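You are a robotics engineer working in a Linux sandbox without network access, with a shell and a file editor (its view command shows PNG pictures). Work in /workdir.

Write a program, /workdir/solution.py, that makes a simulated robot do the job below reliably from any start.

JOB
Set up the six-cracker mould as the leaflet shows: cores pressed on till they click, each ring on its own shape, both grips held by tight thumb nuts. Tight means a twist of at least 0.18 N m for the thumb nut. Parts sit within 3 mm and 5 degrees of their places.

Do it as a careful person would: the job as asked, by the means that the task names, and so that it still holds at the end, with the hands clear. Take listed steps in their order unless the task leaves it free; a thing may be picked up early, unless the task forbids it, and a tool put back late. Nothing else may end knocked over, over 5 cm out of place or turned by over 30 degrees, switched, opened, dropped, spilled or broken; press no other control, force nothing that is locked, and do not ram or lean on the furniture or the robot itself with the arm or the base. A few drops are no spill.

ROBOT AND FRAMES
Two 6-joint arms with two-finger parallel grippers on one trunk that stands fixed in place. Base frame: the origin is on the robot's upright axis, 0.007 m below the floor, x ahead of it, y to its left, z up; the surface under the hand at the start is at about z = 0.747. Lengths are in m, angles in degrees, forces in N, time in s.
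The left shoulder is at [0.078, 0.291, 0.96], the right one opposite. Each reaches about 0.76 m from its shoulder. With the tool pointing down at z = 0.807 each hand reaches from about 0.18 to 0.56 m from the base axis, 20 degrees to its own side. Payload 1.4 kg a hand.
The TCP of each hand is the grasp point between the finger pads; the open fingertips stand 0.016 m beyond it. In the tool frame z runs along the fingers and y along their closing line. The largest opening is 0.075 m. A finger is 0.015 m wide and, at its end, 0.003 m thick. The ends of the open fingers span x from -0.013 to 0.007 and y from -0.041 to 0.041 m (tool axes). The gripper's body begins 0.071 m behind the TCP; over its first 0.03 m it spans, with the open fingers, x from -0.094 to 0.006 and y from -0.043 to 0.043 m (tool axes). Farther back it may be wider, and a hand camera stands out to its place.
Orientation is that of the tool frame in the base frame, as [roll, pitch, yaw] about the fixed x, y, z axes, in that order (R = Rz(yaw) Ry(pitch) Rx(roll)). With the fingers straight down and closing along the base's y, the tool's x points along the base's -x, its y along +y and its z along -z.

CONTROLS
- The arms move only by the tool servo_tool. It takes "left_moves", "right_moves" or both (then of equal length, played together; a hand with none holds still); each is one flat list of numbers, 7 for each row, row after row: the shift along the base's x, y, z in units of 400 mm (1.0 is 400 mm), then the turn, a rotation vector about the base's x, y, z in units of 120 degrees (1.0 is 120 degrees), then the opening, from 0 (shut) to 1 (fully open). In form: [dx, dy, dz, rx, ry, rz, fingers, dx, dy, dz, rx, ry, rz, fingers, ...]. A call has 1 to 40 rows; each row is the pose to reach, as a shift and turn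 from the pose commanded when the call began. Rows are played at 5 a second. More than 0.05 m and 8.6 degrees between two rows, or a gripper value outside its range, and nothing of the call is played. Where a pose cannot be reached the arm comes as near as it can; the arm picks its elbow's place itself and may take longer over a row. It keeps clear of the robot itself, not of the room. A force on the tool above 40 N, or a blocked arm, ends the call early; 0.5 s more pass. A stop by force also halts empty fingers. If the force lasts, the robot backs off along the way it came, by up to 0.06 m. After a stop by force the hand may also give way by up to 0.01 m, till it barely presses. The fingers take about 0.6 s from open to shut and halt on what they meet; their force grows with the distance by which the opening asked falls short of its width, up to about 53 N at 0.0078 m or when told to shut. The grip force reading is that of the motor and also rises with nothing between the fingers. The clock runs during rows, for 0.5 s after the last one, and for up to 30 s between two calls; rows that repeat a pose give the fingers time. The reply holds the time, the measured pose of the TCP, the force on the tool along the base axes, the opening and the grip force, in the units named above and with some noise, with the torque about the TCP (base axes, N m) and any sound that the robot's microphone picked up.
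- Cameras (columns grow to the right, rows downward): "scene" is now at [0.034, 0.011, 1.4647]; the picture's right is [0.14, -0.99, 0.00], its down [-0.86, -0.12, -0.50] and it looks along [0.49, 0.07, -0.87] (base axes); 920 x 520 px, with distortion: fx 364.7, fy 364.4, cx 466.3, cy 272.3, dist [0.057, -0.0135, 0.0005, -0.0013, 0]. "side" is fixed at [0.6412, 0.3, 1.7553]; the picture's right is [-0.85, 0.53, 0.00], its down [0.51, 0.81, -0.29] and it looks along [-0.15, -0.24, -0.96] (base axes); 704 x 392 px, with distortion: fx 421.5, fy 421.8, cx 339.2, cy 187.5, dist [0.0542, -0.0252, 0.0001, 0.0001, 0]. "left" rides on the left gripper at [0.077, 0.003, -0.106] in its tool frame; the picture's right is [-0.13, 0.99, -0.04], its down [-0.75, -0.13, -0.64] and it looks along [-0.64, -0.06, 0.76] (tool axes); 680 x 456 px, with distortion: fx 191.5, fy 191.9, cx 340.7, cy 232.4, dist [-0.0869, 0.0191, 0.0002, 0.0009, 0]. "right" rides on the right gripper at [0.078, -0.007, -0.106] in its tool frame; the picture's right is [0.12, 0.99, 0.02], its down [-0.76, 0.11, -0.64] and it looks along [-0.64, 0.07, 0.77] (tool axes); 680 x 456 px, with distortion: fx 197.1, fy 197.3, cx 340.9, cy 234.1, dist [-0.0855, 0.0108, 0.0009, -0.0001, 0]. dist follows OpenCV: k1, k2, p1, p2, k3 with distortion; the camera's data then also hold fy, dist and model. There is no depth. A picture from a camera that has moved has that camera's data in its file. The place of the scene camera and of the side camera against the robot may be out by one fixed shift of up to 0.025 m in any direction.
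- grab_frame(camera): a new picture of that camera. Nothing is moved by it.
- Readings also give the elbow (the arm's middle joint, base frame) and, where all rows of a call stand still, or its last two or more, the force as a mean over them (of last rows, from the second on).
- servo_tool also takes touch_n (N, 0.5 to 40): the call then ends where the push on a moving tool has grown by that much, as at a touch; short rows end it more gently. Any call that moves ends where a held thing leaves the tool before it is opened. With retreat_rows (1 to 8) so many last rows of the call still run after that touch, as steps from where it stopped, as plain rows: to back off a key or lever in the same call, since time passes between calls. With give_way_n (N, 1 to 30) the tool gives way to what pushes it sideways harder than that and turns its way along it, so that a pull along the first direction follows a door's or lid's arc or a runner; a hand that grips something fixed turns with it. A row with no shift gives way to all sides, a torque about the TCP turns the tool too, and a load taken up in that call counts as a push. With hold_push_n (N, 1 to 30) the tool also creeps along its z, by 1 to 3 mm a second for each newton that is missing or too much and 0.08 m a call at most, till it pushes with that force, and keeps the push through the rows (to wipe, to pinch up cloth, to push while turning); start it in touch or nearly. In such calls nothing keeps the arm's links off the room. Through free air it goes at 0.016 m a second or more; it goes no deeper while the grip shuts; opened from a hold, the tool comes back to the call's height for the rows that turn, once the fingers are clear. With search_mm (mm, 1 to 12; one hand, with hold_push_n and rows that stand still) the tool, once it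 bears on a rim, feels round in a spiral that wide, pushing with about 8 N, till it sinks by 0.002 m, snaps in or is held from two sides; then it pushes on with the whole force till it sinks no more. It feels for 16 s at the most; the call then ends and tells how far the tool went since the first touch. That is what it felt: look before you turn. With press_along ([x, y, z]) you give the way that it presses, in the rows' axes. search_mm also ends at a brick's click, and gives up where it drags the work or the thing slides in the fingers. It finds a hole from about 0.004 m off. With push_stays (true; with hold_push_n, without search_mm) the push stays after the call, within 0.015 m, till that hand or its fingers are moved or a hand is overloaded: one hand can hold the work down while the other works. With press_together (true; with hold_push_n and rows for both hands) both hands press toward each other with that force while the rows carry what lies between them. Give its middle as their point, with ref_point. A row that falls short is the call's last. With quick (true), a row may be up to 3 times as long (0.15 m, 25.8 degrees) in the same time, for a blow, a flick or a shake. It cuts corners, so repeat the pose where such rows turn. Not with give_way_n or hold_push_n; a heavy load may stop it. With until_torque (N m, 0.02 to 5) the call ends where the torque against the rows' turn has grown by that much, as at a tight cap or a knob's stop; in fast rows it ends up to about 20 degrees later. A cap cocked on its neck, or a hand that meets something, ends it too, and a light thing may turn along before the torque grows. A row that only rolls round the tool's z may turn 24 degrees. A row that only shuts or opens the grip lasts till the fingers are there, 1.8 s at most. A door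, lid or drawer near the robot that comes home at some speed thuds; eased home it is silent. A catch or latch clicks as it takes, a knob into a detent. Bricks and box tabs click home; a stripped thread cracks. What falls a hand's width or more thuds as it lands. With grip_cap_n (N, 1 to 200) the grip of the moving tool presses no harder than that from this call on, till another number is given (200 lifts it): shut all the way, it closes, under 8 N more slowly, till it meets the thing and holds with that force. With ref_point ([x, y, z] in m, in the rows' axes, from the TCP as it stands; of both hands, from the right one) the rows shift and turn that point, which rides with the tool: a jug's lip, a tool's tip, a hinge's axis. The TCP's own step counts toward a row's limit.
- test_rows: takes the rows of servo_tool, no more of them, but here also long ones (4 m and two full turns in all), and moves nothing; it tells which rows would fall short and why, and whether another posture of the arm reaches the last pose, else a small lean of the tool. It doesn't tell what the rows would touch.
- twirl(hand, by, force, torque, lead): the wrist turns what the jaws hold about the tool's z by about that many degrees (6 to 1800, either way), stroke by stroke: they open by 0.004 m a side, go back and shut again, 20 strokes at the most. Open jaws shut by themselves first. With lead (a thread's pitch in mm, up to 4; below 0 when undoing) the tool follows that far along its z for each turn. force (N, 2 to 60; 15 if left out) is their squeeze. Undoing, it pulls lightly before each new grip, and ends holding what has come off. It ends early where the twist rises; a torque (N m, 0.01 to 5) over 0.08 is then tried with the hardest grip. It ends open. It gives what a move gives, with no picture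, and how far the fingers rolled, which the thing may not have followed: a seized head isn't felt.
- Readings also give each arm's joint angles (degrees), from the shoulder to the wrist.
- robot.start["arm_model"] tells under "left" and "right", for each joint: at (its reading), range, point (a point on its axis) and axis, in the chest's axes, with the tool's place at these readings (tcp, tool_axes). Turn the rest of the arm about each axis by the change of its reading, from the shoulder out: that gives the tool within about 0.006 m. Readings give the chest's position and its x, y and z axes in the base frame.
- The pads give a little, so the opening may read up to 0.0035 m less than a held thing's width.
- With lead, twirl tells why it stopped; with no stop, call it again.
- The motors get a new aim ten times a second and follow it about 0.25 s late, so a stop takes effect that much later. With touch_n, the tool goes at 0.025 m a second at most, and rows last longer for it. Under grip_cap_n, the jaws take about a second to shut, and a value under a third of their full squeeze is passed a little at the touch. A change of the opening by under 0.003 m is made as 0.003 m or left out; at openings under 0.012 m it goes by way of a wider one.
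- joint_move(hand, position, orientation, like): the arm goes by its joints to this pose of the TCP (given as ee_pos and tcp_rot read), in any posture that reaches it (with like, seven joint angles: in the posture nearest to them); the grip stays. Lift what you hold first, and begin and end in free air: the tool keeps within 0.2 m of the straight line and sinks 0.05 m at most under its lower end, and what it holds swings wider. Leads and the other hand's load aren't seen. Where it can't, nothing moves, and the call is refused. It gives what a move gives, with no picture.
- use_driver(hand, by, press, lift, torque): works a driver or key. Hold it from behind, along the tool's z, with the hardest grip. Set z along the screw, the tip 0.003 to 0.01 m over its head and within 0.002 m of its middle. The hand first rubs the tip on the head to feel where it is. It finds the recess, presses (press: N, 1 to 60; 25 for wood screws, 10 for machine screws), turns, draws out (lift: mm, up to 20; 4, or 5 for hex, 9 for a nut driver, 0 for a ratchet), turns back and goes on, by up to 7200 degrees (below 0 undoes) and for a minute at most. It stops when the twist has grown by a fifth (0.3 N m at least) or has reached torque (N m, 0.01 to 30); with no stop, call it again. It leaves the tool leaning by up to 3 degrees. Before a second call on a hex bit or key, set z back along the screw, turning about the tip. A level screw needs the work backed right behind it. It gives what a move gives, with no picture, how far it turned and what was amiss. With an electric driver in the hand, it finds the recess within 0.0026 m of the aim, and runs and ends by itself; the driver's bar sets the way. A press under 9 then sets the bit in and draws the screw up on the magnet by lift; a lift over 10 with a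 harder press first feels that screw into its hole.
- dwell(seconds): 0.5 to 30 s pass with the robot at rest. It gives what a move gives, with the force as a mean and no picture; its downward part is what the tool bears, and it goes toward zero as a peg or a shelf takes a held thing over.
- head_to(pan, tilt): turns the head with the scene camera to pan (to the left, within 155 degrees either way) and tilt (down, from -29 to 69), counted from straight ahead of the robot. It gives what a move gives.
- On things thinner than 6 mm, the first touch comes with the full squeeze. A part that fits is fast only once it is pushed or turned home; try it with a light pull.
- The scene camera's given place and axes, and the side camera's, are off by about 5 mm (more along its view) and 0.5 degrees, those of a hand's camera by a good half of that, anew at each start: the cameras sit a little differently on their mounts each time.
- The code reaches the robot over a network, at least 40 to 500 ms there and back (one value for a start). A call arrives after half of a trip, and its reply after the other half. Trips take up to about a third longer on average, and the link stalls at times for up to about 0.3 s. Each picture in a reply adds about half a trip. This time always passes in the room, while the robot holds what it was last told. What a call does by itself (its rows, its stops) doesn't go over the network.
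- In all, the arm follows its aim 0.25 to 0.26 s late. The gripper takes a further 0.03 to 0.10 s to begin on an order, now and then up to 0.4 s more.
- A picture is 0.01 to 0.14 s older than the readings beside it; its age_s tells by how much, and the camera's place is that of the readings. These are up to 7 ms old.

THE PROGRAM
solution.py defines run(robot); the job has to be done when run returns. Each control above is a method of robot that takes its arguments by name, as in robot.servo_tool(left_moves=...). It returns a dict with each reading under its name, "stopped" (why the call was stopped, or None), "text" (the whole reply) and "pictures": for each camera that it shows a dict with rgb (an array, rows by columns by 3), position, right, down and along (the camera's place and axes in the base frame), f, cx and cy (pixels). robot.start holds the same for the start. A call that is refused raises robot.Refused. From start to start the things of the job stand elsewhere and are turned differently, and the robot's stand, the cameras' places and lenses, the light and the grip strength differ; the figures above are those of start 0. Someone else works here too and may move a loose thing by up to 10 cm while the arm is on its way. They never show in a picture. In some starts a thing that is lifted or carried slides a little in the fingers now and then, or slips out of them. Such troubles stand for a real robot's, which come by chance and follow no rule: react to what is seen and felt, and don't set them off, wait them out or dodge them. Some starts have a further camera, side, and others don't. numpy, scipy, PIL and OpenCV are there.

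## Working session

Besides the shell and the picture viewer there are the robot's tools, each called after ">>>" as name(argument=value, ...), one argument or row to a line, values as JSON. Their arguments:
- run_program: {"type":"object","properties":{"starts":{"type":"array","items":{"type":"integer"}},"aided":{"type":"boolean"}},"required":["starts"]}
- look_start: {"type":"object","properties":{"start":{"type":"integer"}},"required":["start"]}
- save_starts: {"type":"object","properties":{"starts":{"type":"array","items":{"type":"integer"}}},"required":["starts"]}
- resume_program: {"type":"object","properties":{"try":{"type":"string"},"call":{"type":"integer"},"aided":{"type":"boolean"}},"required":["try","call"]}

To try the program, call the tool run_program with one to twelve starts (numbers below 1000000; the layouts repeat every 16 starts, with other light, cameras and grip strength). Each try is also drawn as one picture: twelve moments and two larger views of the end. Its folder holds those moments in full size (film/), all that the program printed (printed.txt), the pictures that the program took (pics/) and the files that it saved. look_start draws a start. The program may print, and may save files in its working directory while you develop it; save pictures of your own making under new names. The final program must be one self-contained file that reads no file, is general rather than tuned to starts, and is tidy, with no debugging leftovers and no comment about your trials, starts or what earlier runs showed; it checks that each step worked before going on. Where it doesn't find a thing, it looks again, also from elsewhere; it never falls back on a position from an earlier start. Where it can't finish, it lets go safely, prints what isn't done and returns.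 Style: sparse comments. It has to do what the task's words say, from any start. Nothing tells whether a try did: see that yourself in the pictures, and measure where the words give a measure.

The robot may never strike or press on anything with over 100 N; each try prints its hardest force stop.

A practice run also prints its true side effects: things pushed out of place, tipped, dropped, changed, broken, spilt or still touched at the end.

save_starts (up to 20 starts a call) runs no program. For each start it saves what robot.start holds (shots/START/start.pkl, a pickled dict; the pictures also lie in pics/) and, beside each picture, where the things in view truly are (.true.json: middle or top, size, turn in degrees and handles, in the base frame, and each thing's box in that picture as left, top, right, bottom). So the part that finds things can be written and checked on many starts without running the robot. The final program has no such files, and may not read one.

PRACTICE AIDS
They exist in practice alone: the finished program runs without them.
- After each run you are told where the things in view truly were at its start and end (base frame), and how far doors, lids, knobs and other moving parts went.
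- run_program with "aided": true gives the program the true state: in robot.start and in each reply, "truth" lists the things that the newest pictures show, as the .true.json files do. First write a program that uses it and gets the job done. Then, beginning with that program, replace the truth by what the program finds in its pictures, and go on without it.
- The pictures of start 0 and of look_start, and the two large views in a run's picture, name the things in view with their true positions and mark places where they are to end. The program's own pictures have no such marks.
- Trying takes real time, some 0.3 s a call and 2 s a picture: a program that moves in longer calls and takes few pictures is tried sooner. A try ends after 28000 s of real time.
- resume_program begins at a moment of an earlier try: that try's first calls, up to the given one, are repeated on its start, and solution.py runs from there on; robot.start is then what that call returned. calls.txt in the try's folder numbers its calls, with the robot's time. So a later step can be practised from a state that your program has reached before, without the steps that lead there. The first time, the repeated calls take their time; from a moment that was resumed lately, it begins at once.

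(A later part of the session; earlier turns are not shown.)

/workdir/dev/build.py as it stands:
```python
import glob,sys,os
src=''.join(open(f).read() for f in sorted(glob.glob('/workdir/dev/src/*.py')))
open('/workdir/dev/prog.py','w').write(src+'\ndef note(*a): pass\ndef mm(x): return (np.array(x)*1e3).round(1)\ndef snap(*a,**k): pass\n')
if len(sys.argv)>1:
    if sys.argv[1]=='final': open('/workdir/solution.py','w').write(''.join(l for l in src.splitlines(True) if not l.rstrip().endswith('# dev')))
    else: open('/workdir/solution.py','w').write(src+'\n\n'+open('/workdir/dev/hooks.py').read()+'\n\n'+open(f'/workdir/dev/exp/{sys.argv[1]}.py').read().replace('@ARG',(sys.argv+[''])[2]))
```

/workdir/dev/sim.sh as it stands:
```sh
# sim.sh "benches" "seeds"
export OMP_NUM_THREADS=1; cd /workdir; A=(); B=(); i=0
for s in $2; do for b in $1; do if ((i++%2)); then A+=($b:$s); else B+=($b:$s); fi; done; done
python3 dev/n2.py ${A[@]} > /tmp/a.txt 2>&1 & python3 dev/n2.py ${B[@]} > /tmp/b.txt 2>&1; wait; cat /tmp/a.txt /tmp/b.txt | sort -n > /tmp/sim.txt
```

```bash
cd /workdir && cp -r dev/src dev/src_v12 && for f in dev/src/*.py; do awk -v f=$(basename $f .py) 'length>120 && !/# dev$/ {print f":"NR": "$0}' $f; done
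```

```text
a_geometry:54:     return np.asarray(X, float) @ np.swapaxes(T[..., :3, :3], -1, -2) + (T[:3, 3] if T.ndim == 2 else T[..., None, :3, 3])
a_geometry:143:         (0.084, 0.007, -0.137, 0.024), (-0.008, 0.004 + opening / 2, -0.027, 0.036), (-0.071, 0, -0.08, 0.046), (-0.011, 0.029, -0.088, 0.033))])
a_geometry:163:     return np.stack([side * base, shoulder, elbow, pitch - shoulder - elbow, -side * np.arcsin(np.clip(across[..., 2], -1, 1)),
b_vision:16:         profile = [(0, low), (0, high - bevel)] + [(bevel, high)] * bool(bevel) + [(wall, high), (wall, low)] * bool(wall)
b_vision:104:                 far[name] = np.minimum(far.get(name, np.inf), norm((grid - a - t[..., None] * (b - a)) * [1.4, 1], axis=-1))
b_vision:108:             self.tables[name] = np.clip(0.5 + 1.2 * (other - own) / (other + own + 1e-6), 0, 1).astype(np.float32).ravel()
b_vision:110:         tinge = np.max([grid @ c.mean(0) / norm(c.mean(0)) ** 2 for name, c in self.colours.items() if name != "white"], 0)
b_vision:138:         return np.where((r < 6)[..., None], u, 9 * u / norm(u + 1e-9, axis=-1, keepdims=True)) * self.focal + self.middle
b_vision:219:             near = norm(np.cross(apply(place, prism.centre) - view.eye, sight), axis=1) < prism.radius * norm(sight, axis=1)
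b_vision:261:         scores = np.mean([contrast(v, outline(v, shape, T, others, 4), T, shifts, max(1.5, 0.8 * step / size))[0] for v in views], 0)
b_vision:270:     along = view.project(apply(T, X + 0.1 * np.cross(out, (X - apply(inv(T), view.eye))) / norm(T[:3, 3] - view.eye))) - at
b_vision:322:                 return swell + np.concatenate([((v.project(apply(P, X)) - at) * n).sum(1) for v, (X, at, n) in zip(views, marks)])
b_vision:326:                 J = np.stack([(misses(twisted(T, 1e-5 * d)) - miss) / 1e-5 for d in np.eye(6)] + [np.ones(len(miss))], 1)
b_vision:329:                 step = -np.linalg.solve(normal + stiffness, J.T @ (weight * miss) + stiffness @ np.r_[difference(T, prior), swell])
b_vision:337:         self.merit = min((scores.mean() + self.share / max(seen.mean(), 0.5)) / 2, 0.15 + scores[seen > 0.4].min(initial=1))
c_parts:20:     """A loose part about its middle, as it stands in the mould. A core's hole and a nut's collar are at the lower end."""
c_parts:36:     return [Prism(c, SIDES[c], k * PAD_WIDTH[c], 0, 0, centre=(k * x, k * y), turn=PAD_TURN[c]) for c, x, y in PAD_PLACES]
c_parts:47:     """A part to be put in. It is inspected once it is known which way up it lies, and verified once a hand has seen it."""
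c_parts:107:     """Where a part goes on the plate. It meets its pin, pad or stud at entry above that, and is clear of all at clear."""
c_parts:132:         turn = np.cross(off[:3, 2], UP) - UP * (wrap(yaw_of(off), rad(SYMMETRY[self.kind])) if self.kind in SYMMETRY else 0)
c_parts:151:     hole, rim = (np.log(view.sample(view.rgb, view.project(apply(T, spots[:, None] + np.vstack([r * circle for r in radii]))))[..., 1] + 5)
c_parts:164:     """Whether a part's ends are the other way round than thought. A nut's bore shows farther out on the collar's side."""
c_parts:168:         measure = abs(darkest_spot(view, part.T @ pose(part.body.centre), spots, (0.001, 0.002), (0.0055,))[0][2]) / (0.52 * r)
c_parts:170:         measure = darkest_spot(view, part.T, disc(0.003, 0.0007, [end * part.half_height]), (0.1 * r, 0.22 * r), (0.65 * r,))[1] / 0.25
c_parts:187:     """Pose of the plate from any two of its pads, or None. slack: how wrong the camera's pose may be, about 0.1 to 1."""
c_parts:206:     fits = [Fit([view], shape, T, sigma, others, reaches) for support, T in sorted(guesses, key=lambda g: -g[0])[:3] if support > 2.4]
d_arm:57:         self.palette, self.mount = Palette(), inv(forward(self.side, self.q)) @ camera_pose(robot.start["pictures"][name])
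d_arm:69:         self.q = q + np.linalg.lstsq(A, np.r_[weight * difference(T, forward(self.side, q)), np.zeros(6)], rcond=None)[0]
d_arm:115:         """The angle left to the nearest joint limit at each of these poses; nearness to the robot's body counts likewise."""
d_arm:137:         return [start + (t - 0.25 * np.sin(2 * np.pi * t) / (2 * np.pi)) * (end - start) for t in np.arange(1, count + 1) / count]
d_arm:146:                                           orientation=Rotation.from_matrix(T[:3, :3]).as_euler("xyz", degrees=True).tolist())
d_arm:169:         """Comes down to a pose from straight above it, allowing for the joints' friction. free: it meets nothing there."""
e_calib:45:         self.weight = np.linalg.inv(np.linalg.cholesky(spread + lever @ np.diag([5e-4] * 3 + [2e-3] * 3) ** 2 @ lever.T))
f_bench:61:         """Whether a thing here lies on the strip of table before the board, at the board's near edge, or may roll there."""
f_bench:66:         return not self.over_plate(point) and (self.inset(point) > -0.005 or apply(inv(self.home), point)[0] > -self.board_half[0] - self.strip)
f_bench:122:                                yellow=np.array(COLOURS["yellow"]), brown=np.maximum(grip, board + [0.15, -0.15]) + [(0, 0), (0.25, 0.05)])
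f_bench:135:                 pads = [field((x - 0.012, x + 0.012), (y - 0.012, y + 0.012), 0) for c, x, y in PAD_PLACES if c == colour]
f_bench:136:                 palette.colours[colour] = np.array(shades + [hue(np.vstack(pads))] if pads else [1.2 * shades[0]] + shades)
f_bench:146:         for axis, signs, start, span in ((0, [1], 0.05, (-0.24, 0.24)), (0, [-1], 0.18, (-0.24, 0.24)), (1, [1, -1], 0.2, (-0.22, 0.06))):
f_bench:154:         self.board, self.board_half = self.plate @ pose([(far - near) / 2, 0, self.k * PLATE_FOOT]), np.array([(far + near) / 2, side])
f_bench:168:                 return np.r_[((view.project(moved) - at) * across).sum(1), d[:3] / [0.03, side_sigma, 0.03], d[3:] / size_sigma]
f_bench:179:         drop = self.k * BOARD_THICKNESS * np.interp(beyond + 0.8 * (part.kind == "core" and beyond > 0), (0, 0.9, 1.2), (0, 0.5, 1))
f_bench:185:         astride = -0.045 < inset < 0.018 if part.kind in SIDES else inset < 0.005 and self.inset(apply(T, part.body.points)).max() > -0.005
f_bench:196:         poses = [pose(part.middle, R) if height_known else self.resting(views[0], part, pixel, R) for R in part.attitudes()]
f_bench:199:             poses += [poses[0] @ pose(R=rot(tilt * heading(a))) for tilt in rad([20, 40]) for a in rad(np.arange(0, 360, 30))]
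f_bench:205:                     fits.append(Fit(views, part.shape, T, self.rest_sigma(part, T, views), others, (4, 3, 2) if close else (2, 2)))
f_bench:213:         near = [part for part in self.loose if part.T is not None and norm(part.middle - point) < part.body.radius + 0.085]
f_bench:232:         free = view.cover(self.board_corners(margin), 0) & (view.blind == 0) & (view.likeness(part.body.colour) > (0.7 if kind == "core" else 0.5))
f_bench:247:                 fit = self.match([view], part, pixel, min(abs(size * max(width, height) / 2 - part.body.radius) + 0.008, 0.07))
f_bench:248:                 apart = fit and all(norm(fit.T[:3, 3] - other.T[:3, 3]) > 1.6 * part.half_width for other in fits + self.parts)
f_bench:249:                 if apart and fit.merit > FAINT and self.on_top(fit.T[:3, 3]) and self.unhidden(view, part.shape, fit.T) > 0.5:
f_bench:265:         """What speaks against a part being here: a hand has not found it, or it would be off the board, and far from the robot at that."""
f_bench:266:         return self.vain_looks(point) + int(self.inset(point) < 0) + 2 * int(self.inset(point) < -0.01 and not self.on_brink(point))
f_bench:301:         for old, new in sorted(itertools.product(before, found), key=lambda pair: norm(pair[0].middle - pair[1].middle)):
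f_bench:309:         for old in sorted(before, key=lambda p: -min([1] + [norm(p.middle - new.middle) for new in found if new.kind == p.kind])):
f_bench:315:         """What is not bare table counts as low where it lies beside the board, and as tall where it is large and behind it."""
g_plan:20:         rear, outer = -np.interp(back, (0, 0.057, 0.066, 0.071), (0.004, 0.057, 0.073, 0.095)), opening / 2 + 0.003 + 0.26 * back
g_plan:57:         edges = [(x, side * (width / 2 - 0.003), 0.013 - back) for back in np.arange(0, 0.06, 0.006) for x in (0.005, -back) for side in (-1, 1)]
g_plan:61:         """The cost of each hand pose round something of this width, infinite where it won't do, and the opening to use."""
g_plan:65:             room, spare = np.minimum(self.clearance(T[reached], hand_points(arm, opening)), PLAY[i]), arm.spare(T[reached], opening)
g_plan:66:             cost = 3 * (1 - room / PLAY[0]) ** 4 + 5 * np.maximum(1 - room / 0.003, 0) + 2 * np.maximum(1 - spare / rad(14), 0) ** 2
g_plan:77:     return 1.5 * max((lean - rad(29 if part.kind == "nut" else 35)) / rad(7), 0) ** 2 + 4 * max(1 - arm.spare(T) / rad(8), 0)
g_plan:116:         return np.minimum(space, norm(X - self.shunned.middle, axis=-1) - self.shunned.half_width - 0.04) if self.shunned else space
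g_plan:135:                 move = cheapest(Move(costs[i] + lean_cost(lean) + vagueness(arm, part, lean, places[i]) + norm(places[i, :3, 3] - part.middle),
g_plan:148:         height = max(tip_drop(lean) + 0.0012, self.part.half_width) if lying else self.part.half_height + self.part.pinch[2]
g_plan:170:         return (costs.min(), self.spot_poses(lean, lying).reshape(-1, 4, 4)[costs.argmin()]) if costs.size else (np.inf, None)
g_plan:176:             return cheapest(move for arm in self.hands for move in (*self.uprightings(arm, later), *self.turnings(arm, later)))
g_plan:182:                     more, place = self.best_spot(arm, lean, False, later) if self.part.upright else self.best_spot(arm, lean - swing, True)
g_plan:191:         cost, place = self.best_spot(arm, np.clip(wrap(lean + np.pi / 2, np.pi) if lying else lean, rad(-35), rad(50)), lying)
g_plan:202:                     worth = np.log(last - first) - limit - abs(lean - rad(15)) + 0.2 * self.part.failures * self.whim.random()
g_plan:209:         """Ways to draw a ring nearer with a grip that is held by one end and slopes into it. Their place is the hand's path."""
g_plan:214:             end = apply(inv(pick), grip.middle + grip.body.offsets[0] * heading(azimuth_of(pick)) - grip.half_height * UP)
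g_plan:215:             for turn, slope, short in itertools.product((-20, -10, 0, 10, 20), (7, 11, 15), (0, 0.007, 0.014)) if cost < np.inf else []:
g_plan:218:                 run = run[:max(np.logical_and.accumulate(self.room.free(ring.middle + run, 0.003) > ring.body.radius).sum(), 9)]
g_plan:221:                 yield Move(cost + source.rate(arm, path).max() + 200 * short - slope / 4 - len(run) / 8, arm, grip, lean, pick, path)
g_plan:231:                 yield Move(cost + stand(lean)[0] + (rest / 14) ** 2, arm, self.part, rad(leans[i]), picks[i, flipped], stand(lean)[1])
g_plan:243:                     yield Move(cost + more + lean_cost(lean) / 4 + 150 * off, arm, self.part, lean, pick, place, None, by_ends)
h_cell:8:     (0.38, 25, 0.10, -45, 5, 0), (0.36, 0, 0.17, 0, 35, 0), (0.42, -12, 0.10, 30, 15, 0), (0.50, -14, 0.11, 45, 30, -20),
h_cell:33:             clearance = room.clearance(arm.footing @ forward(arm.side, qs + arm.joint_error(goal, 0)), points + [0, 0, 0, 0.018, 0.012])
h_cell:82:             T = hand_pose(place + (WORK_HEIGHT + height) * UP, bearing - arm.side * rad(azimuth), rad(lean), arm.side * rad(roll))
h_cell:101:                     sightings.append(Sighting(arm, shot, view, Fit([view], pad_tops(1), fit.T, [1] * 6, reaches=(2, 2))))
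h_cell:112:         error = bench.plate @ inv(Fit([view], pad_tops(bench.k), level, [0.03] * 3 + [1e-4, 1e-4, 0.1], reaches=(2, 2)).T)
h_cell:140:         costs += lean_cost(lean - rad(15)) - 0.3 * np.cos(azimuth - arm.bearing(point)) + 0.5 * self.setbacks * self.whim.random(costs.shape)
h_cell:186:         views = [self.look_at(arm, part.middle, angle_of(part.T[:, 2]) + np.pi / 2 if part.lying else arm.bearing(part.middle) + np.pi / 4)]
i_handling:67:         fit = Fit([view], part.shape, view.tool @ arm.hold, sigma, reaches=(8, 5, 3, 2), axes=rot_z(azimuth_of(view.tool)))
i_handling:94:         """Draws a ring that is out of reach nearer with a grip, and lays that back; tells whether there was a way to."""
i_handling:132:         One camera tells poorly how far off a small part is held. One that misses rests at a known height, which tells it.
i_handling:228:         """The hand's pose at a nut as a function of its azimuth. The arm's errors change as it turns, so it looks thrice."""
i_handling:260:                 seat.done = self.twist_tight(arm, hand_at, start, max(start - rad(70), azimuths[-1]), np.median(idle_twists))
i_handling:310:         """Both hands lead the plate away from the robot by a distance. They bear down on it so that the board goes along."""
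i_handling:324:             paths = {arm: [arm.pushing(arm.solve(shifted(T, s * way)), pull * way - 7 * UP) for s in steps] for arm, T in holds.items()}
j_job:20:             if all(min(arm.distance(X - draw * bench.plate[:3, 0]) for arm in self.hands) < EASY_REACH[kind] for kind, X in places):
j_job:49:         others = sorted((other for other in self.bench.loose if other is not part), key=lambda other: other.distance(part.middle))
j_job:50:         return any(self.deliver(other, [], part) for other in others if other.distance(part.middle) < part.half_width + 0.04)
j_job:53:         return part.kind in SIDES and all(arm.distance(part.middle) > 0.6 and arm.spare(grasps(part, part.T, LEANS)).max() < rad(3)
j_job:57:         """Secures a part that might fall off the table or stay behind out of reach; once there is none, draws the board up."""
j_job:61:         parts = sorted((part for part in parts if part in ahead or part.failures < 3), key=lambda p: (p.failures, bench.inset(p.middle)))
j_job:66:         astride = [part for part in bench.loose if -part.half_width < bench.inset(part.middle) < 0.003 and part.failures < 3]
j_job:89:         parts.sort(key=lambda p: (p.failures - 3 * bench.over_plate(p.middle), not bench.on_brink(p.middle, p.lying), p.lying,
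j_job:91:         if any(self.deliver(part, [seat for seat in seats if seat.kind == part.kind]) for part in parts) or any(map(self.free, parts)):
```

```bash
cd /workdir && python3 dev/build.py && time bash dev/sim.sh "164 165 134 167 168 137 106 171 173 174 143 112 177 178 179" "1" && cp /tmp/sim.txt /tmp/sim_base.txt && cut -c1-200 /tmp/sim.txt | head -30; cat dev/cb.sh
```

```text
106:1 ok 6s  ce5 c2 slide-110 c2 t15/154 t30/140 slide97
112:1 ok 8s  c2 c2 n2 ce5 c4 c2 slide-115 c3 t15/154 t40/126 slide102
134:1 ok 7s  c5 c3 c7! c3 c4 c4 t15/154 t15/154
137:1 ok 8s  n2 c4 c3 c3 c3 slide-135 c2 c2 c2 c2 t15/154 t35/126 slide121
143:1 ok 6s  c2 ce5 c2 slide-125 c4 p2 g2 t15/154 t40/126 slide111
164:1 ok 8s  c4 c4 c3 c5 c3 y3 t20/154 t15/154
165:1 ok 7s  c3 c2 c2 slide-125 c6 c2 t15/154 t25/126 slide111
167:1 ok 9s  ce6 c4 c5 slide-55 c2 c2 c3 t15/154 t35/140 slide46
168:1 ok 8s  c2 ce5 c2 c3 c2 c2 t25/154 t15/154
171:1 ok 11s  c3 ce5 ce5 c2 slide-75 c4 c3 c2 gr2 g3 t15/154 t25/140 slide65
173:1 ok 5s  ce5 slide-100 c2 t15/154 t15/154 slide88
174:1 ok 11s  c2 n2 c3 c5 c5 c2 slide-115 c2 c2 c2 t15/154 t30/126 slide102
177:1 ok 9s  ce6 ce7 ce6 ce6 c5 RAKE-6.6/239of360 0.708>0.660@45>30 slide-60 c3 c2 c3 c2 c2 t15/154 t15/154 slide51
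178:1 ok 10s  ce5 ce5 c2 c2 c3 RAKE-3.4/26of540 0.769>0.732@50>43 RAKE-6.5/324of540 0.695>0.647@45>30 slide-135 c5 c2 t15/154 t35/126 slide121
179:1 ok 9s  c3 c4! c2 slide-135 c3 c3 t15/154 t20/140 slide121
#!/bin/bash
cd /workdir; python3 dev/build.py >/dev/null; (python3 dev/c1.py bench 0 > /tmp/a0 2>&1 & python3 dev/c1.py bench 1 > /tmp/a1 2>&1; wait); cat /tmp/a0 /tmp/a1 | sort > /tmp/cb.txt
python3 - <<'E'
import numpy as np,re
L=open('/tmp/cb.txt').read().strip().split('\n')
print('; '.join(l.split('|')[0] for l in L if 'missed  extra  ' not in l))
A=np.array([[float(x) for x in re.findall(r'-?\d\.\d\d|nan',l)] for l in L if '|' in l]);np.set_printoptions(precision=2,suppress=True)
print('mean',np.nanmean(A,0));print('p10 ',np.nanpercentile(A,10,axis=0))
E
real	1m5.057s
user	1m59.001s
sys	0m1.641s
```

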